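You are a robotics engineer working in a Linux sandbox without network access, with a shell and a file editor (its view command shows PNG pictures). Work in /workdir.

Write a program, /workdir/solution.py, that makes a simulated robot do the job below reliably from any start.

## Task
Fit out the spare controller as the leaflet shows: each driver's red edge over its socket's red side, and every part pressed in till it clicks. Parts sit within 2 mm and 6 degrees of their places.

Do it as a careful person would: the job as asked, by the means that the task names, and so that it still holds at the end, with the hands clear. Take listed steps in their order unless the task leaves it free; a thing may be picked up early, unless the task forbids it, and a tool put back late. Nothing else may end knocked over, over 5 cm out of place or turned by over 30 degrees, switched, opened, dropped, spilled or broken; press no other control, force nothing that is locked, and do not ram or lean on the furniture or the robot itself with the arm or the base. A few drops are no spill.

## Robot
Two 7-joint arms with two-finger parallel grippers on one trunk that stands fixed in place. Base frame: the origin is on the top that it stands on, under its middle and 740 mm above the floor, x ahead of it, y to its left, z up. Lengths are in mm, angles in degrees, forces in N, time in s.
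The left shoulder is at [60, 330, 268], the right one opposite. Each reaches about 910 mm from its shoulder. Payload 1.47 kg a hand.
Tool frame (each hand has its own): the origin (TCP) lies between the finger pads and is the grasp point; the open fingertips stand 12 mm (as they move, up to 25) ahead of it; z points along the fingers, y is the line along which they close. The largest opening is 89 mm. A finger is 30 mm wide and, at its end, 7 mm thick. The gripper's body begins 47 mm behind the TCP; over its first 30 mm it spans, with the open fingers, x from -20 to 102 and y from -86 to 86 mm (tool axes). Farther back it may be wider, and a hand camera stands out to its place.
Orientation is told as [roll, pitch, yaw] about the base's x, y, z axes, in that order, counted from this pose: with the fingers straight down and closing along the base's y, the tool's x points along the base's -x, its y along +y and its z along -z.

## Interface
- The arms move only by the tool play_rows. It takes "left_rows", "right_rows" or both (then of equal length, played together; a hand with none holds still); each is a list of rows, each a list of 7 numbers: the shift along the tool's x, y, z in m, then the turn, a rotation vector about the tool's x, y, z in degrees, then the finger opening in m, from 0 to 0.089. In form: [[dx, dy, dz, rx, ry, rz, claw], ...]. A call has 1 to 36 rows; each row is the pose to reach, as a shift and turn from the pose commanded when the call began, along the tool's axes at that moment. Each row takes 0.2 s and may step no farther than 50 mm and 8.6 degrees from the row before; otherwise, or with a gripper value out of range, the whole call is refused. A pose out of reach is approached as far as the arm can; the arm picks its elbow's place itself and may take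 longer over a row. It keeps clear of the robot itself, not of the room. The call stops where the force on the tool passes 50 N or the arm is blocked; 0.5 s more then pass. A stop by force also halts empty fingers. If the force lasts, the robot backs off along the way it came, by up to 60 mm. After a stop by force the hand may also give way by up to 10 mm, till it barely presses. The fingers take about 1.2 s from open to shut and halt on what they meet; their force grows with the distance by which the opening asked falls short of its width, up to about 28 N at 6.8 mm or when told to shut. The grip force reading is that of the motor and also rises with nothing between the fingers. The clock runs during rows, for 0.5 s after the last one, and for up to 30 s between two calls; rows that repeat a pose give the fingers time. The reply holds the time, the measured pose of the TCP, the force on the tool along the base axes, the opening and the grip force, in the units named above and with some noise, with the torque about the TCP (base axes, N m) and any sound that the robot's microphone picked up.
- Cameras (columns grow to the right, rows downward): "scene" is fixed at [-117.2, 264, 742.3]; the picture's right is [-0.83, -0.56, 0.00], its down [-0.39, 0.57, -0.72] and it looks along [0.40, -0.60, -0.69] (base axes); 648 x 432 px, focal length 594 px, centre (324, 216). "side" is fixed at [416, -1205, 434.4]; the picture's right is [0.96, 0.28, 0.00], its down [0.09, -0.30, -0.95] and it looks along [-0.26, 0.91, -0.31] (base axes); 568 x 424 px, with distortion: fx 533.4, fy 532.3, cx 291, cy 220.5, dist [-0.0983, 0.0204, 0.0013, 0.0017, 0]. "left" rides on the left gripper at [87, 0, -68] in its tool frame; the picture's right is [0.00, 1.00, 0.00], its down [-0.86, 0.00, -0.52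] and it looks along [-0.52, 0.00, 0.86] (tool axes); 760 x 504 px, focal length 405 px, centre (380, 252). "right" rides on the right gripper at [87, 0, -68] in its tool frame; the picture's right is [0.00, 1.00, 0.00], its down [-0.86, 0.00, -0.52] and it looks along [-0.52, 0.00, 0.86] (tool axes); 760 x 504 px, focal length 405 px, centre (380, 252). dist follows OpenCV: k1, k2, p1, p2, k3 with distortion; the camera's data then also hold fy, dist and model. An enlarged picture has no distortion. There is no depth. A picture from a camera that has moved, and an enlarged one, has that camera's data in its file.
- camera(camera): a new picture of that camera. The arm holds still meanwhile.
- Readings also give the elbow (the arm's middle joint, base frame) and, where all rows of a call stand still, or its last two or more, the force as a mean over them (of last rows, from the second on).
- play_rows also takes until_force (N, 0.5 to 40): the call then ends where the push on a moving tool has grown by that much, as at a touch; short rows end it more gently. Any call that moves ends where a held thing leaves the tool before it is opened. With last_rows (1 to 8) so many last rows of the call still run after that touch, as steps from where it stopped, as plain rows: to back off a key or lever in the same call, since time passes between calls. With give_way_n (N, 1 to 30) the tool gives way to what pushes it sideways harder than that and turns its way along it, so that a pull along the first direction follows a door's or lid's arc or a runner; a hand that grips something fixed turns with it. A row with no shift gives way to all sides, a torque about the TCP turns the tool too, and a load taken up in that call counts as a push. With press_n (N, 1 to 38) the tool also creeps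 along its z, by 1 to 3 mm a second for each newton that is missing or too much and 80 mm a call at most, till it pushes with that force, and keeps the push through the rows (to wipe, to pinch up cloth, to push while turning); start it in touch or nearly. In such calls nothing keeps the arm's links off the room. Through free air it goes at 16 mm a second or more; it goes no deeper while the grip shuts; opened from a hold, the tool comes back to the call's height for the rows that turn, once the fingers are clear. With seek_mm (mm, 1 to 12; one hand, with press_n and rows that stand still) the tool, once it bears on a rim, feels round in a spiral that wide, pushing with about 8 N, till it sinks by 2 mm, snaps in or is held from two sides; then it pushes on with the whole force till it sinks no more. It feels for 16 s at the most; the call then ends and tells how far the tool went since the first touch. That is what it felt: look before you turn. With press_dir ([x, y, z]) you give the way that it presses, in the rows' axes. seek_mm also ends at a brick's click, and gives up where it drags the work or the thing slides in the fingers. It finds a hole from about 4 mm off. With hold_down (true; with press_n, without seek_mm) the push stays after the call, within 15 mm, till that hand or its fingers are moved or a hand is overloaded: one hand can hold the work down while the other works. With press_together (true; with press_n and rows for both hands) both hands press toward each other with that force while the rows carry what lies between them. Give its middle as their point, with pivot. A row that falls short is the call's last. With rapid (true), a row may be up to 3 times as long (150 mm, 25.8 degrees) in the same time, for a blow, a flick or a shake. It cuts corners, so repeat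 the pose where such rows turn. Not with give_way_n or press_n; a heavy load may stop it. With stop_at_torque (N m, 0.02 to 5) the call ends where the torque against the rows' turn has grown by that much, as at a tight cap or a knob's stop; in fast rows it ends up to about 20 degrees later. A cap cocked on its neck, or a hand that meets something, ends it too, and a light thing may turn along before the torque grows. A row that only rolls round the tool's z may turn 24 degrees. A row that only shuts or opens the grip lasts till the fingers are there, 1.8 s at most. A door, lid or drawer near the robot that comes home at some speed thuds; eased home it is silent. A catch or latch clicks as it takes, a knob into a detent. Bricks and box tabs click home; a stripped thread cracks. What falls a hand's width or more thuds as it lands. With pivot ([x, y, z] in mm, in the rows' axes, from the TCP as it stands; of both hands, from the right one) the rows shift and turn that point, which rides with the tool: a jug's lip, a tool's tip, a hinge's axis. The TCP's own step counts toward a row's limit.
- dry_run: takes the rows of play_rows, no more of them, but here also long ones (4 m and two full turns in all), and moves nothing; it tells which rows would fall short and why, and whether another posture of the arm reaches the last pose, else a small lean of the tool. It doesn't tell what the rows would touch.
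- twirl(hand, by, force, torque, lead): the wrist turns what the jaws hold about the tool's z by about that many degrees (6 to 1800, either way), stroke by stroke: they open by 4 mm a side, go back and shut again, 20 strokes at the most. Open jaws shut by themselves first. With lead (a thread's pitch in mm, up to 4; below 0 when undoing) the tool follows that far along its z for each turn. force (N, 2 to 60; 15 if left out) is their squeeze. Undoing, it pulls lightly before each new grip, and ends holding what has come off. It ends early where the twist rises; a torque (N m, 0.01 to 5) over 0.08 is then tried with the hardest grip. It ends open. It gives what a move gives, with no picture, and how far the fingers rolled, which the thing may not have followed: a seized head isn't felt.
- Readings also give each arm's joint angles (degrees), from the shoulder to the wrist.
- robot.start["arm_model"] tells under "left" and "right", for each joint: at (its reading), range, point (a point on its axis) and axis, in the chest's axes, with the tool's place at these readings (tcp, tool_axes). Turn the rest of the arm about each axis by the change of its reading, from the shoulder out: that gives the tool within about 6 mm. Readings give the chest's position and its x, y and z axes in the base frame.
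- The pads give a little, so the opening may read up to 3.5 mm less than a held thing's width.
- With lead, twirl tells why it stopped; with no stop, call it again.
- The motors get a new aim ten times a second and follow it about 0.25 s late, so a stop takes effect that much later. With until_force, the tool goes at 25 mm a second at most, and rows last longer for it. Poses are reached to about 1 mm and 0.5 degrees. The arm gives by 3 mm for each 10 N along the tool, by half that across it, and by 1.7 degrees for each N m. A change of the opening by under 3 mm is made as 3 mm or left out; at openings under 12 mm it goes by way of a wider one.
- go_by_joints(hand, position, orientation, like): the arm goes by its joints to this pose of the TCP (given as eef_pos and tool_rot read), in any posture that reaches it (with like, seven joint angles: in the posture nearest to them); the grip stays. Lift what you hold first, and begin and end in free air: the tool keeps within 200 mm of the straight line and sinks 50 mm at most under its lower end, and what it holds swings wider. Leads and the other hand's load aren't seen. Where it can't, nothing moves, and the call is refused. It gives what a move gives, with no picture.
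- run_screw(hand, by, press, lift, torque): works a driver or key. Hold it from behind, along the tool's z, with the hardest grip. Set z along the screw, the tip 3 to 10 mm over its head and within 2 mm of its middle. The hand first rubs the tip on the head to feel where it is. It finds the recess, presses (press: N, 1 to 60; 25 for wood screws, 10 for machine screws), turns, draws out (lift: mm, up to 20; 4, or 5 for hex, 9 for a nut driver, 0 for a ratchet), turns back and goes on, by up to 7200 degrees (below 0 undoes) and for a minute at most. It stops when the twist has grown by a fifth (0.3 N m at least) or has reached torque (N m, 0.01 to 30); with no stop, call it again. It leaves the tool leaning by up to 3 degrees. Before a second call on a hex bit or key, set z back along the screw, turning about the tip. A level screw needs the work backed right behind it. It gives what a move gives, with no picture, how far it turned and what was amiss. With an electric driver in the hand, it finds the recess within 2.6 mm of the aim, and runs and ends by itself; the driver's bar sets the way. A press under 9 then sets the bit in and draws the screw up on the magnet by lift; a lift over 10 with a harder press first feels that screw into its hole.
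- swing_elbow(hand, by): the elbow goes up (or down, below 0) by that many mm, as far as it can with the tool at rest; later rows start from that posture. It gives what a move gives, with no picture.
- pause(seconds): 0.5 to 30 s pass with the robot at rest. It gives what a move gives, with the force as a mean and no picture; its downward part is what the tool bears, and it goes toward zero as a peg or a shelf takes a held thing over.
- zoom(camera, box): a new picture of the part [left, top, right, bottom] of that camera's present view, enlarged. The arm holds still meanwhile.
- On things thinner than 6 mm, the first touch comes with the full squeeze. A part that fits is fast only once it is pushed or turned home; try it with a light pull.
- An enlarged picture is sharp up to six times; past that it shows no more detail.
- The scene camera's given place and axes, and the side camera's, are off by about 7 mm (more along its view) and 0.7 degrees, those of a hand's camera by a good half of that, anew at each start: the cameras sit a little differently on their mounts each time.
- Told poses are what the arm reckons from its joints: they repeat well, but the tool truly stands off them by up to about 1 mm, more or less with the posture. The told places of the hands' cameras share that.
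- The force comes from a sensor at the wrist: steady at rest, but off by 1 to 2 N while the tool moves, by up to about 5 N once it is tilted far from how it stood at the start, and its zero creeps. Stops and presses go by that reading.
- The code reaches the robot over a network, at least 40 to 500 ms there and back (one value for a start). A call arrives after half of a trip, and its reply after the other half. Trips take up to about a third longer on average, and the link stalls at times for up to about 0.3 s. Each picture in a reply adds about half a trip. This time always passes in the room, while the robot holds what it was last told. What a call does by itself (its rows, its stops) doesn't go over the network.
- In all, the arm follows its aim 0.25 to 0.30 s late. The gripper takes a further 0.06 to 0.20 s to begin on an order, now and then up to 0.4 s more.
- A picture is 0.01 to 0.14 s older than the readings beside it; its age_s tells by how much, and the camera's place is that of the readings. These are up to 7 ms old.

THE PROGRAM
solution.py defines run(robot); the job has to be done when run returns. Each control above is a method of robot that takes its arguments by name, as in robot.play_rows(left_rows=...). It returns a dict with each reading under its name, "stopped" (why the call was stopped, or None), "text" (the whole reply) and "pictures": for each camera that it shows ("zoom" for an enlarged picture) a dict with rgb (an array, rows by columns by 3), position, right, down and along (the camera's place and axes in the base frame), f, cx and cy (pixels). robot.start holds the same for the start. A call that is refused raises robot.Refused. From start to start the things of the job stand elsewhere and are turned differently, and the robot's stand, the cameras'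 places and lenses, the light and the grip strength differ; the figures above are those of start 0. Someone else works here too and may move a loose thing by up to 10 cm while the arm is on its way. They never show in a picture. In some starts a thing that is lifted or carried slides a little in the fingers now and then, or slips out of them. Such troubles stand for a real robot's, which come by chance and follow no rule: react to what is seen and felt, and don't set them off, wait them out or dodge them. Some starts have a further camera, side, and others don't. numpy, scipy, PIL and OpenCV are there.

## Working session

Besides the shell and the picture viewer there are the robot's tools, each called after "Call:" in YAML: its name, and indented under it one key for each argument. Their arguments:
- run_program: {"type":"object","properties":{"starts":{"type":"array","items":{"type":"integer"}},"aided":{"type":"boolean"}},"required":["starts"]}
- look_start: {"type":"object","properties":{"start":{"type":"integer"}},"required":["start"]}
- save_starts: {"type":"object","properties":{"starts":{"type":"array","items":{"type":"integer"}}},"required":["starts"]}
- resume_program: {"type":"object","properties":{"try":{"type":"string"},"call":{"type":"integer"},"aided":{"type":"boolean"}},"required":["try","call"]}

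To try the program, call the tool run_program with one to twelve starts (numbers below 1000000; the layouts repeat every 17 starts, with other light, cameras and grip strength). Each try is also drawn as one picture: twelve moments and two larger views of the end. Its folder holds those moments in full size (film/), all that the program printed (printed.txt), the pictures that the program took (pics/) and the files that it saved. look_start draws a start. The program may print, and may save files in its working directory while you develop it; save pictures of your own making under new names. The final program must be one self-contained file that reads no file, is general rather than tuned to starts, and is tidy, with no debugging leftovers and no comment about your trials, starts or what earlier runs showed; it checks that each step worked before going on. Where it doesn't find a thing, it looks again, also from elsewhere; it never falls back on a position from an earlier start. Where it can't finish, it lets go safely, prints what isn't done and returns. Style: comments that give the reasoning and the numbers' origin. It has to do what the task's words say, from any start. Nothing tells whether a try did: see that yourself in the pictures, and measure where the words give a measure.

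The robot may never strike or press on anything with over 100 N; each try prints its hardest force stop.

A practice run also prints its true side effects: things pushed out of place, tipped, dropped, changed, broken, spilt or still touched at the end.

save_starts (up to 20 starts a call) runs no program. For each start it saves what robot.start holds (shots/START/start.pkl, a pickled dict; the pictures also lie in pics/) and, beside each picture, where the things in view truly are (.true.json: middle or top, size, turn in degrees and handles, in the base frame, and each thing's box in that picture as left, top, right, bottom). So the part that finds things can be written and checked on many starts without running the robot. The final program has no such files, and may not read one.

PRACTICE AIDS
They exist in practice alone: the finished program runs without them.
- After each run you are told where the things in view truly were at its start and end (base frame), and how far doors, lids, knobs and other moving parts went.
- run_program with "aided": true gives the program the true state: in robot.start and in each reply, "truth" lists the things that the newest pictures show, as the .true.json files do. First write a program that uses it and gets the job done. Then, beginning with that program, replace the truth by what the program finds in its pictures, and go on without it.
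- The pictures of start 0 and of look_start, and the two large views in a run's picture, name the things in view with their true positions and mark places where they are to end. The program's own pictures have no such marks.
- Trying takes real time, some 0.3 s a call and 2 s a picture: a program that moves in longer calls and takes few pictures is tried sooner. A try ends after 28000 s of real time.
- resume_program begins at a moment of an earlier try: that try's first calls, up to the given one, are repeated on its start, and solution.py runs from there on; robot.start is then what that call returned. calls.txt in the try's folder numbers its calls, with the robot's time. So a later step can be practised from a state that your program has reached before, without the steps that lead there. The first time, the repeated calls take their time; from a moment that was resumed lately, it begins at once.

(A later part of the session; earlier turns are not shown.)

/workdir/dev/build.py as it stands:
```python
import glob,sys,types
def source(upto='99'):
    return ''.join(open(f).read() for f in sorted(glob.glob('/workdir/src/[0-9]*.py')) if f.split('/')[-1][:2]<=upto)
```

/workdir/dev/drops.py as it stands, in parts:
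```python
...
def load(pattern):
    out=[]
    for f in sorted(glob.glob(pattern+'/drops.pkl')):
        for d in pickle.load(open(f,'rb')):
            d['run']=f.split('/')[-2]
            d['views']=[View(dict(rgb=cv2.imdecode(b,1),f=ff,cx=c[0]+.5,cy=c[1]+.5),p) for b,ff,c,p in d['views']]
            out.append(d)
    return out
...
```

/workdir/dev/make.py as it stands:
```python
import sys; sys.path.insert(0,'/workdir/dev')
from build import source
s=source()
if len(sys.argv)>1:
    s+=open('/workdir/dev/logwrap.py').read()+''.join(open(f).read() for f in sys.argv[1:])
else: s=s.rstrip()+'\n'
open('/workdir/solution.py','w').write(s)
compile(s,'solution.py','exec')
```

```bash
cd /workdir && python3 dev/make.py && md5sum solution.py && python3 - <<'E'
import cv2, numpy as np
a=cv2.imread('runs/044_start209/film/'+sorted(__import__('os').listdir('runs/044_start209/film'))[0])
b=cv2.imread('runs/044_start209/film/'+sorted(__import__('os').listdir('runs/044_start209/film'))[-1])
print(a.shape)
cv2.imwrite('/tmp/leaf.png',np.hstack([a,b]))
E
awk 'NR>=95 && NR<=215' runs/043_start203/calls.txt | awk '{printf "%s:%s:%s ", $1,$2,substr($4,1,4)}'; echo; ls runs/043_start203/pics | grep png | tr '\n' ' '
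```

```text
8ee0d30435a1b5cb392dda2269a6b9a2  solution.py
(400, 640, 3)
95:125.7:came 96:127.8:play 97:127.9:dry_ 98:130.6:play 99:130.7:zoom 100:130.8:dry_ 101:132.5:play 102:132.6:zoom 103:132.7:dry_ 104:134.8:play 105:134.9:zoom 106:162.2:dry_ 107:162.3:dry_ 108:162.4:dry_ 109:167.3:play 110:168.9:play 111:173.9:play 112:176.3:play 113:177.8:play 114:179.4:play 115:179.6:dry_ 116:184.7:play 117:185.7:play 118:188.7:play 119:189.9:play 120:190.8:play 121:191.8:play 122:193.2:play 123:194.9:play 124:195.0:dry_ 125:197.8:play 126:197.9:zoom 127:198.1:dry_ 128:199.8:play 129:199.9:zoom 130:200.1:dry_ 131:202.1:play 132:202.2:zoom 133:223.1:play 134:227.4:go_b 135:229.3:go_b 136:231.7:go_b 137:233.3:play 138:233.4:dry_ 139:236.4:play 140:241.4:play 141:244.1:play 142:245.5:play 143:247.1:play 144:247.3:dry_ 145:252.4:play 146:254.4:play 147:257.3:play 148:258.4:play 149:259.2:play 150:260.5:play 151:261.9:play 152:262.7:play 153:262.8:dry_ 154:266.4:play 155:266.6:zoom 156:267.8:play 157:269.6:play 158:271.1:play 159:272.8:play 160:272.9:dry_ 161:276.1:play 162:276.2:zoom 163:277.9:play 164:279.9:play 165:280.9:play 166:281.0:zoom 167:282.3:play 168:283.2:play 169:285.4:play 170:286.4:play 171:287.4:play 172:288.4:play 173:289.5:play 174:290.5:play 175:291.5:play 176:291.6:zoom 177:293.4:play 178:294.8:play 179:296.2:play 180:296.4:zoom 181:298.5:play 182:298.6:dry_ 183:299.8:play 184:302.0:play 185:303.1:play 186:304.1:play 187:305.1:play 188:306.1:play 189:307.2:play 190:308.2:play 191:309.2:play 192:310.2:play 193:311.7:play 194:312.5:play 195:312.6:zoom 196:314.9:play 197:315.0:dry_ 198:317.1:play 199:317.2:zoom 200:318.4:play 201:320.2:play 202:321.7:play 203:323.3:play 204:323.4:dry_ 205:327.0:play 206:327.2:zoom 207:328.8:play 208:330.7:play 209:331.8:play 210:331.9:zoom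 211:333.2:play 212:334.1:play 213:336.3:play 214:337.3:play 215:338.3:play 
000_left.png 000_right.png 000_scene.png 000_side.png 009_right.png 014_right.png 015_zoom.png 020_right.png 021_zoom.png 022_zoom.png 024_zoom.png 025_zoom.png 026_zoom.png 027_zoom.png 029_zoom.png 030_zoom.png 031_zoom.png 032_zoom.png 037_zoom.png 045_zoom.png 050_zoom.png 062_zoom.png 067_zoom.png 083_zoom.png 088_zoom.png 102_zoom.png 105_zoom.png 109_zoom.png 114_right.png 118_zoom.png 122_zoom.png 125_zoom.png 150_zoom.png 153_zoom.png 156_zoom.png 184_zoom.png 191_zoom.png 196_zoom.png 206_zoom.png 211_zoom.png 227_zoom.png 231_zoom.png 238_zoom.png 243_zoom.png 257_zoom.png 262_zoom.png 269_zoom.png 273_zoom.png 284_zoom.png 288_zoom.png 304_zoom.png 308_zoom.png 316_zoom.png 320_zoom.png 334_zoom.png 338_zoom.png 345_zoom.png 349_zoom.png 363_zoom.png 367_zoom.png 385_zoom.png 390_zoom.png 397_zoom.png 402_zoom.png 418_zoom.png 423_zoom.png 431_zoom.png 435_zoom.png 450_zoom.png 456_zoom.png 463_zoom.png 467_zoom.png 486_zoom.png 490_zoom.png 505_zoom.png 510_zoom.png 517_zoom.png 522_zoom.png 533_zoom.png 538_zoom.png 552_zoom.png 
```

View /tmp/leaf.png

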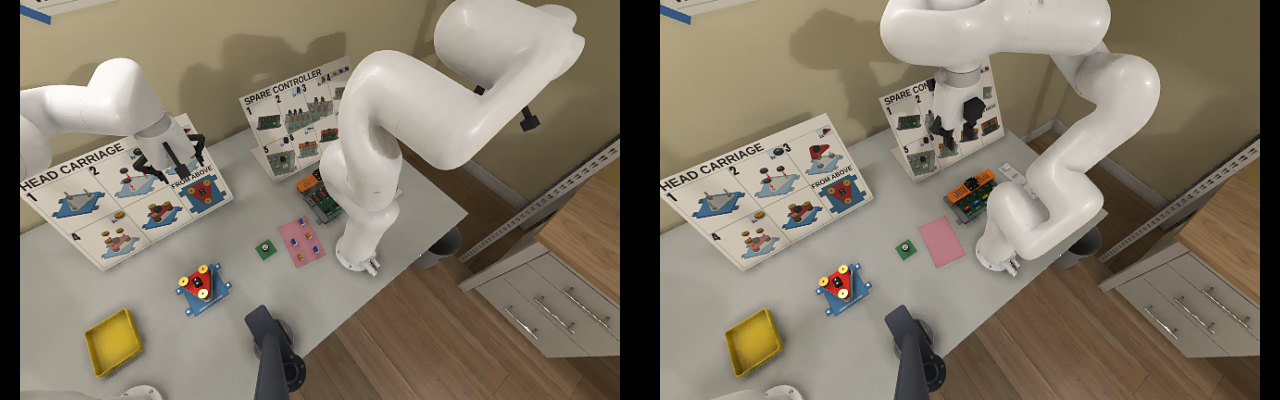

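```bash
cd /workdir && cat > solution.py <<'E'
def run(robot):
    s = robot.start
    print(s.get("stopped"), s["right_eef_pos"], s["right_tool_rot"], s["right_contact_force"], s["right_width"])
E
```

```text
(no output)
```

Call:
resume_program:
  try: "runs/043_start203"
  call: 152

```text
start 203: the program ran to its end; ended at 262 s after 0 calls; force stops 0; side effects: none; picture: runs/045_start203/film.png
truly, at the start (base frame, mm): blue stepper driver middle [138.0, -142.0, 16.0], turned -100.0 degrees; blue stepper driver middle [198.0, -102.0, 16.0], turned -100.0 degrees; blue stepper driver middle [241.0, -160.0, 16.0], turned -100.0 degrees; gold stepper driver middle [189.0, -151.0, 16.0], turned -100.0 degrees; gold stepper driver middle [147.0, -93.0, 16.0], turned -100.0 degrees; red fuse middle [313.0, -465.0, 15.0], turned -70.0 degrees; blue fuse middle [226.0, -497.0, 15.0], turned -70.0 degrees; yellow fuse middle [270.0, -481.0, 15.0], turned -70.0 degrees; bed relay middle [356.0, -450.0, 22.0], turned -70.0 degrees; fan bridge middle [358.0, -294.0, 22.0], turned -79.0 degrees; controller leaflet middle [561.0, -298.0, 133.0], turned -85.0 degrees; carriage wheel middle [230.0, -12.0, 17.0], turned -90.0 degrees; carriage leaflet middle [549.0, 188.0, 133.0], turned -90.0 degrees; wheel stand middle [230.0, -12.0, 9.0], turned -90.0 degrees; antistatic mat middle [194.0, -127.0, 2.0], turned -100.0 degrees; thumb nut middle [266.0, 160.0, 41.0], turned -90.0 degrees
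truly, at the end (base frame, mm): blue stepper driver middle [138.0, -142.0, 16.0], turned -100.0 degrees; blue stepper driver middle [277.0, -247.0, 26.0], turned -90.0 degrees; blue stepper driver middle [357.0, -153.0, 12.0], turned -90.0 degrees; gold stepper driver middle [189.0, -151.0, 16.0], turned -100.0 degrees; gold stepper driver middle [147.0, -93.0, 16.0], turned -100.0 degrees; red fuse middle [313.0, -465.0, 15.0], turned -70.0 degrees; blue fuse middle [226.0, -497.0, 15.0], turned -70.0 degrees; yellow fuse middle [270.0, -481.0, 15.0], turned -70.0 degrees; bed relay middle [356.0, -450.0, 22.0], turned -70.0 degrees; fan bridge middle [358.0, -294.0, 22.0], turned -79.0 degrees; antistatic mat middle [194.0, -127.0, 2.0], turned -100.0 degrees; carriage wheel middle [230.0, -12.0, 17.0], turned -90.0 degrees; wheel stand middle [230.0, -12.0, 9.0], turned -90.0 degrees; controller leaflet middle [561.0, -298.0, 133.0], turned -85.0 degrees; thumb nut middle [266.0, 160.0, 41.0], turned -90.0 degrees; carriage wheel middle [266.0, 160.0, 19.0], turned -90.0 degrees
None [357.1, -137.0, 67.6] [0.0, -25.0, -90.0] [0.2, -0.3, 0.2] 23.9
```

```bash
cd /workdir && ls runs/045_start203; awk '{d=$2-p; p=$2; printf "%s%s%.1f ", (NR%10==1? "\n"$1": ":""), substr($4,1,1), d}' runs/043_start203/calls.txt; echo
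```

```text
calls.txt
film
film.png
printed.txt
solution.py

1: p3.8 p3.3 g6.8 p0.8 d0.1 p1.8 c0.1 d0.8 p1.3 p2.0 
11: c0.1 z11.7 d2.5 p1.3 p0.8 c0.1 z0.2 z1.5 z1.5 z1.5 
21: z1.6 z1.6 z0.5 z0.5 z0.5 z0.4 p1.6 d0.1 p3.7 z0.1 
31: p1.2 p1.9 p1.4 p1.6 d0.1 p3.4 z0.2 p1.6 p1.8 p1.0 
41: z0.1 p1.3 p0.8 p2.3 p1.0 p1.0 p1.0 p1.1 p1.0 p1.0 
51: z0.1 p1.7 p1.6 p1.5 z0.1 p2.0 d0.1 p1.3 p2.2 p1.0 
61: p1.0 p1.1 p1.0 p1.0 p1.1 p1.0 p1.4 p0.8 z0.1 p2.4 
71: d0.1 p1.6 z0.1 p1.2 p1.9 p1.4 p1.6 d0.1 p2.0 p1.0 
81: p1.9 p1.8 d0.1 p2.0 z0.1 d0.2 p1.6 z0.1 d0.2 p2.2 
91: z0.1 d0.3 p2.0 p2.1 c0.1 p2.1 d0.1 p2.7 z0.1 d0.1 
101: p1.7 z0.1 d0.1 p2.1 z0.1 d27.3 d0.1 d0.1 p4.9 p1.6 
111: p5.0 p2.4 p1.5 p1.6 d0.2 p5.1 p1.0 p3.0 p1.2 p0.9 
121: p1.0 p1.4 p1.7 d0.1 p2.8 z0.1 d0.2 p1.7 z0.1 d0.2 
131: p2.0 z0.1 p20.9 g4.3 g1.9 g2.4 p1.6 d0.1 p3.0 p5.0 
141: p2.7 p1.4 p1.6 d0.2 p5.1 p2.0 p2.9 p1.1 p0.8 p1.3 
151: p1.4 p0.8 d0.1 p3.6 z0.2 p1.2 p1.8 p1.5 p1.7 d0.1 
161: p3.2 z0.1 p1.7 p2.0 p1.0 z0.1 p1.3 p0.9 p2.2 p1.0 
171: p1.0 p1.0 p1.1 p1.0 p1.0 z0.1 p1.8 p1.4 p1.4 z0.2 
181: p2.1 d0.1 p1.2 p2.2 p1.1 p1.0 p1.0 p1.0 p1.1 p1.0 
191: p1.0 p1.0 p1.5 p0.8 z0.1 p2.3 d0.1 p2.1 z0.1 p1.2 
201: p1.8 p1.5 p1.6 d0.1 p3.6 z0.2 p1.6 p1.9 p1.1 z0.1 
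211: p1.3 p0.9 p2.2 p1.0 p1.0 p1.1 p1.0 p1.0 p1.0 p1.1 
221: p0.8 p1.2 p1.4 z0.2 p1.9 d0.1 p2.0 z0.1 p1.3 p1.8 
231: p1.4 p1.7 d0.1 p3.6 z0.1 p1.7 p1.9 p1.0 z0.1 p1.4 
241: p0.8 p2.3 p1.0 p1.0 p1.0 p1.1 p1.0 p1.0 z0.1 p1.8 
251: p1.6 p1.5 z0.1 p2.1 d0.1 p1.2 p2.1 p1.1 p1.0 p1.0 
261: p1.1 p1.0 p1.0 p1.1 p1.0 p1.4 p0.8 z0.1 p2.4 d0.1 
271: p2.4 z0.1 p1.3 p1.8 p1.4 p1.7 d0.1 p4.6 z0.1 p1.5 
281: p1.9 p1.0 z0.1 p1.3 p0.8 p2.2 p1.1 p1.0 p1.0 p1.0 
291: p1.1 p1.0 p0.8 p1.7 p1.4 z0.1 p1.9 d0.1 p1.6 z0.1 
301: p1.0 p1.8 p1.4 p1.7 d0.1 p4.0 z0.1 p2.1 p2.2 p1.1 
311: z0.1 p1.0 p0.8 p1.8 p1.1 p1.0 p1.0 p1.1 p1.0 p2.4 
321: p1.0 p1.0 p1.1 z0.1 p1.1 p1.4 p1.5 z0.1 p1.7 d0.1 
331: p1.3 p1.9 p1.0 p1.0 p1.1 p1.0 p1.0 p1.0 p1.0 p1.1 
341: p1.3 p1.0 p1.2 p0.9 z0.1 p1.7 d0.1 d0.1 p2.4 z0.1 
351: p1.0 p1.8 p1.5 p1.6 d0.1 p3.6 z0.2 p1.1 p1.9 p1.1 
361: z0.1 p1.0 p0.8 p1.9 p1.1 p1.0 p1.0 p1.0 p1.1 p1.0 
371: p2.4 p1.0 p1.1 p0.8 p1.6 p1.5 z0.1 p1.6 d0.1 d0.1 
381: p2.2 z0.1 p1.0 p1.8 p1.5 p1.6 d0.1 p3.2 z0.1 p1.2 
391: p1.8 p1.1 z0.1 p1.0 p0.8 p1.9 p1.0 p1.1 p1.0 p1.0 
401: p1.0 p1.1 p1.0 p1.0 p0.8 p1.3 p1.4 z0.1 p1.6 d0.1 
411: d0.1 p2.0 z0.1 p1.0 p1.9 p1.4 p1.6 d0.1 p3.2 z0.1 
421: p2.1 p1.9 p1.1 z0.1 p1.0 p0.8 p2.0 p1.0 p1.0 p1.1 
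431: p1.0 p2.4 p1.0 p1.1 p2.4 p1.0 p2.4 p2.4 p2.5 p1.0 
441: p2.4 z0.1 p1.2 p1.2 p1.5 z0.1 p1.8 d0.1 p1.4 p1.9 
451: p1.0 p1.0 p1.1 p1.0 p1.0 p1.0 p1.1 p1.0 p1.4 p0.8 
461: z0.1 p2.0 d0.1 p1.9 z0.1 p1.0 p1.8 p2.0 p1.6 d0.1 
471: p2.6 z0.1 p4.5 p1.9 p1.1 p1.0 z0.1 p1.4 p0.9 p2.2 
481: p1.0 p1.1 p1.0 p1.0 p1.0 p1.1 p1.0 z0.1 p1.7 p1.5 
491: p1.4 z0.1 p2.6 d0.1 p1.2 p2.2 p1.0 p1.1 p1.0 p1.0 
501: p1.0 p1.1 p1.0 p1.4 p0.8 z0.1 p3.0 
```

Call:
resume_program:
  try: "runs/043_start203"
  call: 341

```text
start 203: the program ran to its end; ended at 484 s after 0 calls; force stops 0; side effects: fuse red is still touched; picture: runs/046_start203/film.png
truly, at the start (base frame, mm): blue stepper driver middle [138.0, -142.0, 16.0], turned -100.0 degrees; blue stepper driver middle [198.0, -102.0, 16.0], turned -100.0 degrees; blue stepper driver middle [241.0, -160.0, 16.0], turned -100.0 degrees; gold stepper driver middle [189.0, -151.0, 16.0], turned -100.0 degrees; gold stepper driver middle [147.0, -93.0, 16.0], turned -100.0 degrees; red fuse middle [313.0, -465.0, 15.0], turned -70.0 degrees; blue fuse middle [226.0, -497.0, 15.0], turned -70.0 degrees; yellow fuse middle [270.0, -481.0, 15.0], turned -70.0 degrees; bed relay middle [356.0, -450.0, 22.0], turned -70.0 degrees; fan bridge middle [358.0, -294.0, 22.0], turned -79.0 degrees; controller leaflet middle [561.0, -298.0, 133.0], turned -85.0 degrees; carriage wheel middle [230.0, -12.0, 17.0], turned -90.0 degrees; carriage leaflet middle [549.0, 188.0, 133.0], turned -90.0 degrees; wheel stand middle [230.0, -12.0, 9.0], turned -90.0 degrees; antistatic mat middle [194.0, -127.0, 2.0], turned -100.0 degrees; thumb nut middle [266.0, 160.0, 41.0], turned -90.0 degrees
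truly, at the end (base frame, mm): blue stepper driver middle [277.0, -305.0, 26.0], turned -90.0 degrees; blue stepper driver middle [277.0, -247.0, 26.0], turned -90.0 degrees; blue stepper driver middle [277.0, -276.0, 26.0], turned -90.0 degrees; gold stepper driver middle [277.0, -334.0, 26.0], turned -90.0 degrees; gold stepper driver middle [277.0, -363.0, 26.0], turned -90.0 degrees; red fuse middle [222.0, -243.0, 24.0], turned -90.0 degrees; blue fuse middle [226.0, -497.0, 15.0], turned -70.0 degrees; yellow fuse middle [270.0, -481.0, 15.0], turned -70.0 degrees; bed relay middle [356.0, -450.0, 22.0], turned -70.0 degrees; fan bridge middle [358.0, -294.0, 22.0], turned -79.0 degrees; antistatic mat middle [194.0, -127.0, 2.0], turned -100.0 degrees; carriage wheel middle [230.0, -12.0, 17.0], turned -90.0 degrees; wheel stand middle [230.0, -12.0, 9.0], turned -90.0 degrees; fuse stand middle [291.0, -473.0, 7.0], turned -70.0 degrees; controller leaflet middle [561.0, -298.0, 133.0], turned -85.0 degrees; thumb nut middle [266.0, 216.0, 41.0], turned -90.0 degrees
None [221.9, -242.4, 57.7] [0.3, 0.2, 179.8] [-5.4, -3.8, 32.3] 0.0
```

```bash
cd /workdir && python3 dev/make.py && md5sum solution.py; cat runs/03[6-9]_*/log.txt runs/04[0-4]_*/log.txt 2>/dev/null | grep -o "stop=.*" | sed -E 's/[-0-9.]+/N/g' | cut -c1-130 | sort | uniq -c | sort -rn | head -12; grep -l -E "stop=[^N].*(passed|over|limit|blocked)" runs/0[34]*/log.txt | head -20
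```

```text
8ee0d30435a1b5cb392dda2269a6b9a2  solution.py
  11222 stop=None ["right joints allow a turn about the tool's z of: [N, N]"]
   2020 stop=None ["right joints allow a turn about the tool's z of: [N, N]", 'head pan, tilt: [N, N]']
    946 stop=stopped in row N (right hand): the force on the tool changed by as much as was asked; the commanded pose now lies on the row'
    316 stop=None ["right joints allow a turn about the tool's z of: [N, N]", 'heard: snap']
    248 stop=None []
     50 stop=None ["right joints allow a turn about the tool's z of: [N, N]", 'head pan, tilt: [N, N]', 'heard: snap']
     49 stop=None ['head pan, tilt: [N, N]']
     33 stop=None ["left joints allow a turn about the tool's z of: [N, N]"]
     15 stop=stopped in row N (right hand): the held thing left the tool; the commanded pose is now the measured one ["right joints allow 
      5 stop=None ["left joints allow a turn about the tool's z of: [N, N]", 'head pan, tilt: [N, N]']
      2 stop=None ["right hand out of reach, approached as far as the arm can: row N (row N: the arm would meet the robot's body; short by
      1 stop=None ["right joints allow a turn about the tool's z of: [N, N]", 'heard: thud']
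```

```bash
cd /workdir && cat > solution.py <<'E'
def run(robot):
    s = robot.start
    print(s.get("stopped"), s.get("heard"), s["right_eef_pos"], s["right_contact_force"])
    print([l for l in s["text"].splitlines() if not l.startswith(("left", "right_", "chest", "time"))][:6])
E
```

```text
(no output)
```

Call:
resume_program:
  try: "runs/043_start203"
  call: 341

```text
start 203: the program ran to its end; ended at 484 s after 0 calls; force stops 0; side effects: fuse red is still touched; picture: runs/047_start203/film.png
truly, at the start (base frame, mm): blue stepper driver middle [138.0, -142.0, 16.0], turned -100.0 degrees; blue stepper driver middle [198.0, -102.0, 16.0], turned -100.0 degrees; blue stepper driver middle [241.0, -160.0, 16.0], turned -100.0 degrees; gold stepper driver middle [189.0, -151.0, 16.0], turned -100.0 degrees; gold stepper driver middle [147.0, -93.0, 16.0], turned -100.0 degrees; red fuse middle [313.0, -465.0, 15.0], turned -70.0 degrees; blue fuse middle [226.0, -497.0, 15.0], turned -70.0 degrees; yellow fuse middle [270.0, -481.0, 15.0], turned -70.0 degrees; bed relay middle [356.0, -450.0, 22.0], turned -70.0 degrees; fan bridge middle [358.0, -294.0, 22.0], turned -79.0 degrees; controller leaflet middle [561.0, -298.0, 133.0], turned -85.0 degrees; carriage wheel middle [230.0, -12.0, 17.0], turned -90.0 degrees; carriage leaflet middle [549.0, 188.0, 133.0], turned -90.0 degrees; wheel stand middle [230.0, -12.0, 9.0], turned -90.0 degrees; antistatic mat middle [194.0, -127.0, 2.0], turned -100.0 degrees; thumb nut middle [266.0, 160.0, 41.0], turned -90.0 degrees
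truly, at the end (base frame, mm): blue stepper driver middle [277.0, -305.0, 26.0], turned -90.0 degrees; blue stepper driver middle [277.0, -247.0, 26.0], turned -90.0 degrees; blue stepper driver middle [277.0, -276.0, 26.0], turned -90.0 degrees; gold stepper driver middle [277.0, -334.0, 26.0], turned -90.0 degrees; gold stepper driver middle [277.0, -363.0, 26.0], turned -90.0 degrees; red fuse middle [222.0, -243.0, 24.0], turned -90.0 degrees; blue fuse middle [226.0, -497.0, 15.0], turned -70.0 degrees; yellow fuse middle [270.0, -481.0, 15.0], turned -70.0 degrees; bed relay middle [356.0, -450.0, 22.0], turned -70.0 degrees; fan bridge middle [358.0, -294.0, 22.0], turned -79.0 degrees; antistatic mat middle [194.0, -127.0, 2.0], turned -100.0 degrees; carriage wheel middle [230.0, -12.0, 17.0], turned -90.0 degrees; wheel stand middle [230.0, -12.0, 9.0], turned -90.0 degrees; fuse stand middle [291.0, -473.0, 7.0], turned -70.0 degrees; controller leaflet middle [561.0, -298.0, 133.0], turned -85.0 degrees; thumb nut middle [266.0, 216.0, 41.0], turned -90.0 degrees
None None [221.9, -242.4, 57.7] [-5.4, -3.8, 32.3]
["right joints allow a turn about the tool's z of: [10.0, -250.0]"]
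```

Call:
resume_program:
  try: "runs/043_start203"
  call: 340

```text
start 203: the program ran to its end; ended at 483 s after 0 calls; force stops 0; side effects: fuse red is still touched; picture: runs/048_start203/film.png
truly, at the start (base frame, mm): blue stepper driver middle [138.0, -142.0, 16.0], turned -100.0 degrees; blue stepper driver middle [198.0, -102.0, 16.0], turned -100.0 degrees; blue stepper driver middle [241.0, -160.0, 16.0], turned -100.0 degrees; gold stepper driver middle [189.0, -151.0, 16.0], turned -100.0 degrees; gold stepper driver middle [147.0, -93.0, 16.0], turned -100.0 degrees; red fuse middle [313.0, -465.0, 15.0], turned -70.0 degrees; blue fuse middle [226.0, -497.0, 15.0], turned -70.0 degrees; yellow fuse middle [270.0, -481.0, 15.0], turned -70.0 degrees; bed relay middle [356.0, -450.0, 22.0], turned -70.0 degrees; fan bridge middle [358.0, -294.0, 22.0], turned -79.0 degrees; controller leaflet middle [561.0, -298.0, 133.0], turned -85.0 degrees; carriage wheel middle [230.0, -12.0, 17.0], turned -90.0 degrees; carriage leaflet middle [549.0, 188.0, 133.0], turned -90.0 degrees; wheel stand middle [230.0, -12.0, 9.0], turned -90.0 degrees; antistatic mat middle [194.0, -127.0, 2.0], turned -100.0 degrees; thumb nut middle [266.0, 160.0, 41.0], turned -90.0 degrees
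truly, at the end (base frame, mm): blue stepper driver middle [277.0, -305.0, 26.0], turned -90.0 degrees; blue stepper driver middle [277.0, -247.0, 26.0], turned -90.0 degrees; blue stepper driver middle [277.0, -276.0, 26.0], turned -90.0 degrees; gold stepper driver middle [277.0, -334.0, 26.0], turned -90.0 degrees; gold stepper driver middle [277.0, -363.0, 26.0], turned -90.0 degrees; red fuse middle [222.0, -243.0, 24.0], turned -90.0 degrees; blue fuse middle [226.0, -497.0, 15.0], turned -70.0 degrees; yellow fuse middle [270.0, -481.0, 15.0], turned -70.0 degrees; bed relay middle [356.0, -450.0, 22.0], turned -70.0 degrees; fan bridge middle [358.0, -294.0, 22.0], turned -79.0 degrees; antistatic mat middle [194.0, -127.0, 2.0], turned -100.0 degrees; carriage wheel middle [230.0, -12.0, 17.0], turned -90.0 degrees; wheel stand middle [230.0, -12.0, 9.0], turned -90.0 degrees; fuse stand middle [291.0, -473.0, 7.0], turned -70.0 degrees; controller leaflet middle [561.0, -298.0, 133.0], turned -85.0 degrees; thumb nut middle [266.0, 216.0, 41.0], turned -90.0 degrees
None None [221.9, -242.5, 57.8] [-4.5, -0.6, 29.1]
["right joints allow a turn about the tool's z of: [30.0, -250.0]"]
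```

Call:
resume_program:
  try: "runs/043_start203"
  call: 342

```text
start 203: the program ran to its end; ended at 485 s after 0 calls; force stops 0; side effects: fuse red is still touched; picture: runs/049_start203/film.png
truly, at the start (base frame, mm): blue stepper driver middle [138.0, -142.0, 16.0], turned -100.0 degrees; blue stepper driver middle [198.0, -102.0, 16.0], turned -100.0 degrees; blue stepper driver middle [241.0, -160.0, 16.0], turned -100.0 degrees; gold stepper driver middle [189.0, -151.0, 16.0], turned -100.0 degrees; gold stepper driver middle [147.0, -93.0, 16.0], turned -100.0 degrees; red fuse middle [313.0, -465.0, 15.0], turned -70.0 degrees; blue fuse middle [226.0, -497.0, 15.0], turned -70.0 degrees; yellow fuse middle [270.0, -481.0, 15.0], turned -70.0 degrees; bed relay middle [356.0, -450.0, 22.0], turned -70.0 degrees; fan bridge middle [358.0, -294.0, 22.0], turned -79.0 degrees; controller leaflet middle [561.0, -298.0, 133.0], turned -85.0 degrees; carriage wheel middle [230.0, -12.0, 17.0], turned -90.0 degrees; carriage leaflet middle [549.0, 188.0, 133.0], turned -90.0 degrees; wheel stand middle [230.0, -12.0, 9.0], turned -90.0 degrees; antistatic mat middle [194.0, -127.0, 2.0], turned -100.0 degrees; thumb nut middle [266.0, 160.0, 41.0], turned -90.0 degrees
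truly, at the end (base frame, mm): blue stepper driver middle [277.0, -305.0, 26.0], turned -90.0 degrees; blue stepper driver middle [277.0, -247.0, 26.0], turned -90.0 degrees; blue stepper driver middle [277.0, -276.0, 26.0], turned -90.0 degrees; gold stepper driver middle [277.0, -334.0, 26.0], turned -90.0 degrees; gold stepper driver middle [277.0, -363.0, 26.0], turned -90.0 degrees; red fuse middle [222.0, -243.0, 24.0], turned -90.0 degrees; blue fuse middle [226.0, -497.0, 15.0], turned -70.0 degrees; yellow fuse middle [270.0, -481.0, 15.0], turned -70.0 degrees; bed relay middle [356.0, -450.0, 22.0], turned -70.0 degrees; fan bridge middle [358.0, -294.0, 22.0], turned -79.0 degrees; antistatic mat middle [194.0, -127.0, 2.0], turned -100.0 degrees; carriage wheel middle [230.0, -12.0, 17.0], turned -90.0 degrees; wheel stand middle [230.0, -12.0, 9.0], turned -90.0 degrees; fuse stand middle [291.0, -473.0, 7.0], turned -70.0 degrees; controller leaflet middle [561.0, -298.0, 133.0], turned -85.0 degrees; thumb nut middle [266.0, 216.0, 41.0], turned -90.0 degrees
None None [222.0, -242.4, 57.7] [-7.3, -5.0, 39.3]
["right joints allow a turn about the tool's z of: [10.0, -250.0]"]
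```

Call:
resume_program:
  try: "runs/043_start203"
  call: 79

```text
start 203: the program ran to its end; ended at 110 s after 0 calls; force stops 0; side effects: none; picture: runs/050_start203/film.png
truly, at the start (base frame, mm): blue stepper driver middle [138.0, -142.0, 16.0], turned -100.0 degrees; blue stepper driver middle [198.0, -102.0, 16.0], turned -100.0 degrees; blue stepper driver middle [241.0, -160.0, 16.0], turned -100.0 degrees; gold stepper driver middle [189.0, -151.0, 16.0], turned -100.0 degrees; gold stepper driver middle [147.0, -93.0, 16.0], turned -100.0 degrees; red fuse middle [313.0, -465.0, 15.0], turned -70.0 degrees; blue fuse middle [226.0, -497.0, 15.0], turned -70.0 degrees; yellow fuse middle [270.0, -481.0, 15.0], turned -70.0 degrees; bed relay middle [356.0, -450.0, 22.0], turned -70.0 degrees; fan bridge middle [358.0, -294.0, 22.0], turned -79.0 degrees; controller leaflet middle [561.0, -298.0, 133.0], turned -85.0 degrees; carriage wheel middle [230.0, -12.0, 17.0], turned -90.0 degrees; carriage leaflet middle [549.0, 188.0, 133.0], turned -90.0 degrees; wheel stand middle [230.0, -12.0, 9.0], turned -90.0 degrees; antistatic mat middle [194.0, -127.0, 2.0], turned -100.0 degrees; thumb nut middle [266.0, 160.0, 41.0], turned -90.0 degrees
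truly, at the end (base frame, mm): blue stepper driver middle [138.0, -142.0, 16.0], turned -100.0 degrees; blue stepper driver middle [277.0, -247.0, 26.0], turned -90.0 degrees; blue stepper driver middle [236.0, -198.0, 11.0], turned -101.0 degrees; gold stepper driver middle [189.0, -151.0, 16.0], turned -100.0 degrees; gold stepper driver middle [147.0, -93.0, 16.0], turned -100.0 degrees; red fuse middle [313.0, -465.0, 15.0], turned -70.0 degrees; blue fuse middle [226.0, -497.0, 15.0], turned -70.0 degrees; yellow fuse middle [270.0, -481.0, 15.0], turned -70.0 degrees; bed relay middle [356.0, -450.0, 22.0], turned -70.0 degrees; fan bridge middle [358.0, -294.0, 22.0], turned -79.0 degrees; antistatic mat middle [194.0, -127.0, 2.0], turned -100.0 degrees; carriage wheel middle [230.0, -12.0, 17.0], turned -90.0 degrees; wheel stand middle [230.0, -12.0, 9.0], turned -90.0 degrees; fuse stand middle [291.0, -473.0, 7.0], turned -70.0 degrees; controller leaflet middle [561.0, -298.0, 133.0], turned -85.0 degrees; thumb nut middle [266.0, 216.0, 41.0], turned -90.0 degrees
stopped in row 8 (right hand): the held thing left the tool; the commanded pose is now the measured one None [261.6, -226.1, 93.1] [-0.1, 0.4, -0.3]
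["right joints allow a turn about the tool's z of: [310.0, -110.0]", 'stopped in row 8 (right hand): the held thing left the tool; the commanded pose is now the measured one']
```

Call:
resume_program:
  try: "runs/043_start203"
  call: 458

```text
start 203: the program ran to its end; ended at 622 s after 0 calls; force stops 0; side effects: none; picture: runs/051_start203/film.png
truly, at the start (base frame, mm): blue stepper driver middle [138.0, -142.0, 16.0], turned -100.0 degrees; blue stepper driver middle [198.0, -102.0, 16.0], turned -100.0 degrees; blue stepper driver middle [241.0, -160.0, 16.0], turned -100.0 degrees; gold stepper driver middle [189.0, -151.0, 16.0], turned -100.0 degrees; gold stepper driver middle [147.0, -93.0, 16.0], turned -100.0 degrees; red fuse middle [313.0, -465.0, 15.0], turned -70.0 degrees; blue fuse middle [226.0, -497.0, 15.0], turned -70.0 degrees; yellow fuse middle [270.0, -481.0, 15.0], turned -70.0 degrees; bed relay middle [356.0, -450.0, 22.0], turned -70.0 degrees; fan bridge middle [358.0, -294.0, 22.0], turned -79.0 degrees; controller leaflet middle [561.0, -298.0, 133.0], turned -85.0 degrees; carriage wheel middle [230.0, -12.0, 17.0], turned -90.0 degrees; carriage leaflet middle [549.0, 188.0, 133.0], turned -90.0 degrees; wheel stand middle [230.0, -12.0, 9.0], turned -90.0 degrees; antistatic mat middle [194.0, -127.0, 2.0], turned -100.0 degrees; thumb nut middle [266.0, 160.0, 41.0], turned -90.0 degrees
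truly, at the end (base frame, mm): blue stepper driver middle [277.0, -305.0, 26.0], turned -90.0 degrees; blue stepper driver middle [277.0, -247.0, 26.0], turned -90.0 degrees; blue stepper driver middle [277.0, -276.0, 26.0], turned -90.0 degrees; gold stepper driver middle [277.0, -334.0, 26.0], turned -90.0 degrees; gold stepper driver middle [277.0, -363.0, 26.0], turned -90.0 degrees; red fuse middle [221.0, -242.0, 24.0], turned -90.0 degrees; blue fuse middle [213.0, -273.0, 49.0], turned -90.0 degrees; yellow fuse middle [258.0, -273.0, 53.0], turned -90.0 degrees; bed relay middle [349.0, -275.0, 67.0], turned -90.0 degrees; fan bridge middle [357.0, -294.0, 23.0], turned -79.0 degrees; fuse stand middle [282.0, -274.0, 46.0], turned -90.0 degrees; antistatic mat middle [194.0, -127.0, 2.0], turned -100.0 degrees; controller leaflet middle [561.0, -298.0, 133.0], turned -85.0 degrees; carriage wheel middle [230.0, -12.0, 17.0], turned -90.0 degrees; wheel stand middle [230.0, -12.0, 9.0], turned -90.0 degrees; thumb nut middle [266.0, 216.0, 41.0], turned -90.0 degrees
None None [221.4, -360.3, 53.2] [0.0, 0.1, 0.1]
["right joints allow a turn about the tool's z of: [130.0, -140.0]"]
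```

```bash
cd /workdir && python3 - <<'E'
import json,glob
calls=[l.split() for l in open('runs/043_start203/calls.txt')]
shots=[int(c[0]) for c in calls if c[3] in('zoom','camera')]
js=[f for f in sorted(glob.glob('runs/043_start203/pics/*.json')) if '/000_' not in f]
print(len(shots),len(js))
for n,f in zip(shots,js):
    if 300<=n<=385: print(n,f.split('/')[-1],json.load(open(f))['position'])
E
cat > solution.py <<'E'
def run(robot):
    s = robot.start
    print(s.get("stopped"), s["right_eef_pos"], {k: p["position"] for k, p in s["pictures"].items()})
E
```

```text
77 77
300 338_zoom.json [394.1, -436.7, 141.0]
307 345_zoom.json [306.6, -242.9, 134.4]
311 349_zoom.json [309.0, -239.8, 127.2]
324 363_zoom.json [307.5, -243.2, 123.5]
328 367_zoom.json [306.9, -243.1, 156.1]
345 385_zoom.json [306.3, -242.3, 149.0]
350 390_zoom.json [322.0, -462.2, 126.2]
357 397_zoom.json [322.0, -281.1, 119.6]
361 402_zoom.json [322.5, -277.4, 108.9]
377 418_zoom.json [322.6, -281.6, 134.7]
382 423_zoom.json [365.1, -447.8, 126.4]
```

Call:
resume_program:
  try: "runs/043_start203"
  call: 328

```text
start 203: the program ran to its end; ended at 472 s after 0 calls; force stops 0; side effects: none; picture: runs/052_start203/film.png
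truly, at the start (base frame, mm): blue stepper driver middle [138.0, -142.0, 16.0], turned -100.0 degrees; blue stepper driver middle [198.0, -102.0, 16.0], turned -100.0 degrees; blue stepper driver middle [241.0, -160.0, 16.0], turned -100.0 degrees; gold stepper driver middle [189.0, -151.0, 16.0], turned -100.0 degrees; gold stepper driver middle [147.0, -93.0, 16.0], turned -100.0 degrees; red fuse middle [313.0, -465.0, 15.0], turned -70.0 degrees; blue fuse middle [226.0, -497.0, 15.0], turned -70.0 degrees; yellow fuse middle [270.0, -481.0, 15.0], turned -70.0 degrees; bed relay middle [356.0, -450.0, 22.0], turned -70.0 degrees; fan bridge middle [358.0, -294.0, 22.0], turned -79.0 degrees; controller leaflet middle [561.0, -298.0, 133.0], turned -85.0 degrees; carriage wheel middle [230.0, -12.0, 17.0], turned -90.0 degrees; carriage leaflet middle [549.0, 188.0, 133.0], turned -90.0 degrees; wheel stand middle [230.0, -12.0, 9.0], turned -90.0 degrees; antistatic mat middle [194.0, -127.0, 2.0], turned -100.0 degrees; thumb nut middle [266.0, 160.0, 41.0], turned -90.0 degrees
truly, at the end (base frame, mm): blue stepper driver middle [277.0, -305.0, 26.0], turned -90.0 degrees; blue stepper driver middle [277.0, -247.0, 26.0], turned -90.0 degrees; blue stepper driver middle [277.0, -276.0, 26.0], turned -90.0 degrees; gold stepper driver middle [277.0, -334.0, 26.0], turned -90.0 degrees; gold stepper driver middle [277.0, -363.0, 26.0], turned -90.0 degrees; red fuse middle [221.0, -243.0, 27.0], turned -90.0 degrees; blue fuse middle [226.0, -497.0, 15.0], turned -70.0 degrees; yellow fuse middle [270.0, -481.0, 15.0], turned -70.0 degrees; bed relay middle [356.0, -450.0, 22.0], turned -70.0 degrees; fan bridge middle [358.0, -294.0, 22.0], turned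 -79.0 degrees; antistatic mat middle [194.0, -127.0, 2.0], turned -100.0 degrees; carriage wheel middle [230.0, -12.0, 17.0], turned -90.0 degrees; wheel stand middle [230.0, -12.0, 9.0], turned -90.0 degrees; fuse stand middle [291.0, -473.0, 7.0], turned -70.0 degrees; controller leaflet middle [561.0, -298.0, 133.0], turned -85.0 degrees; thumb nut middle [266.0, 216.0, 41.0], turned -90.0 degrees
None [220.6, -242.7, 81.4] {'zoom': array([ 306.7, -243. ,  149. ])}
```

Call:
resume_program:
  try: "runs/043_start203"
  call: 345

```text
start 203: the program ran to its end; ended at 487 s after 0 calls; force stops 0; side effects: none; picture: runs/053_start203/film.png
truly, at the start (base frame, mm): blue stepper driver middle [138.0, -142.0, 16.0], turned -100.0 degrees; blue stepper driver middle [198.0, -102.0, 16.0], turned -100.0 degrees; blue stepper driver middle [241.0, -160.0, 16.0], turned -100.0 degrees; gold stepper driver middle [189.0, -151.0, 16.0], turned -100.0 degrees; gold stepper driver middle [147.0, -93.0, 16.0], turned -100.0 degrees; red fuse middle [313.0, -465.0, 15.0], turned -70.0 degrees; blue fuse middle [226.0, -497.0, 15.0], turned -70.0 degrees; yellow fuse middle [270.0, -481.0, 15.0], turned -70.0 degrees; bed relay middle [356.0, -450.0, 22.0], turned -70.0 degrees; fan bridge middle [358.0, -294.0, 22.0], turned -79.0 degrees; controller leaflet middle [561.0, -298.0, 133.0], turned -85.0 degrees; carriage wheel middle [230.0, -12.0, 17.0], turned -90.0 degrees; carriage leaflet middle [549.0, 188.0, 133.0], turned -90.0 degrees; wheel stand middle [230.0, -12.0, 9.0], turned -90.0 degrees; antistatic mat middle [194.0, -127.0, 2.0], turned -100.0 degrees; thumb nut middle [266.0, 160.0, 41.0], turned -90.0 degrees
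truly, at the end (base frame, mm): blue stepper driver middle [277.0, -305.0, 26.0], turned -90.0 degrees; blue stepper driver middle [277.0, -247.0, 26.0], turned -90.0 degrees; blue stepper driver middle [277.0, -276.0, 26.0], turned -90.0 degrees; gold stepper driver middle [277.0, -334.0, 26.0], turned -90.0 degrees; gold stepper driver middle [277.0, -363.0, 26.0], turned -90.0 degrees; red fuse middle [221.0, -243.0, 24.0], turned -90.0 degrees; blue fuse middle [226.0, -497.0, 15.0], turned -70.0 degrees; yellow fuse middle [270.0, -481.0, 15.0], turned -70.0 degrees; bed relay middle [356.0, -450.0, 22.0], turned -70.0 degrees; fan bridge middle [358.0, -294.0, 22.0], turned -79.0 degrees; antistatic mat middle [194.0, -127.0, 2.0], turned -100.0 degrees; carriage wheel middle [230.0, -12.0, 17.0], turned -90.0 degrees; wheel stand middle [230.0, -12.0, 9.0], turned -90.0 degrees; fuse stand middle [291.0, -473.0, 7.0], turned -70.0 degrees; controller leaflet middle [561.0, -298.0, 133.0], turned -85.0 degrees; thumb nut middle [266.0, 216.0, 41.0], turned -90.0 degrees
None [216.6, -243.5, 71.0] {'zoom': array([ 302.8, -243.2,  138.5])}
```

```bash
cd /workdir && python3 dev/make.py && md5sum solution.py old/solution_clean1.py && grep -n -E "open\(|pickle|imwrite|truth|\.save|np\.load" solution.py
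```

```text
8ee0d30435a1b5cb392dda2269a6b9a2  solution.py
8ee0d30435a1b5cb392dda2269a6b9a2  old/solution_clean1.py
```

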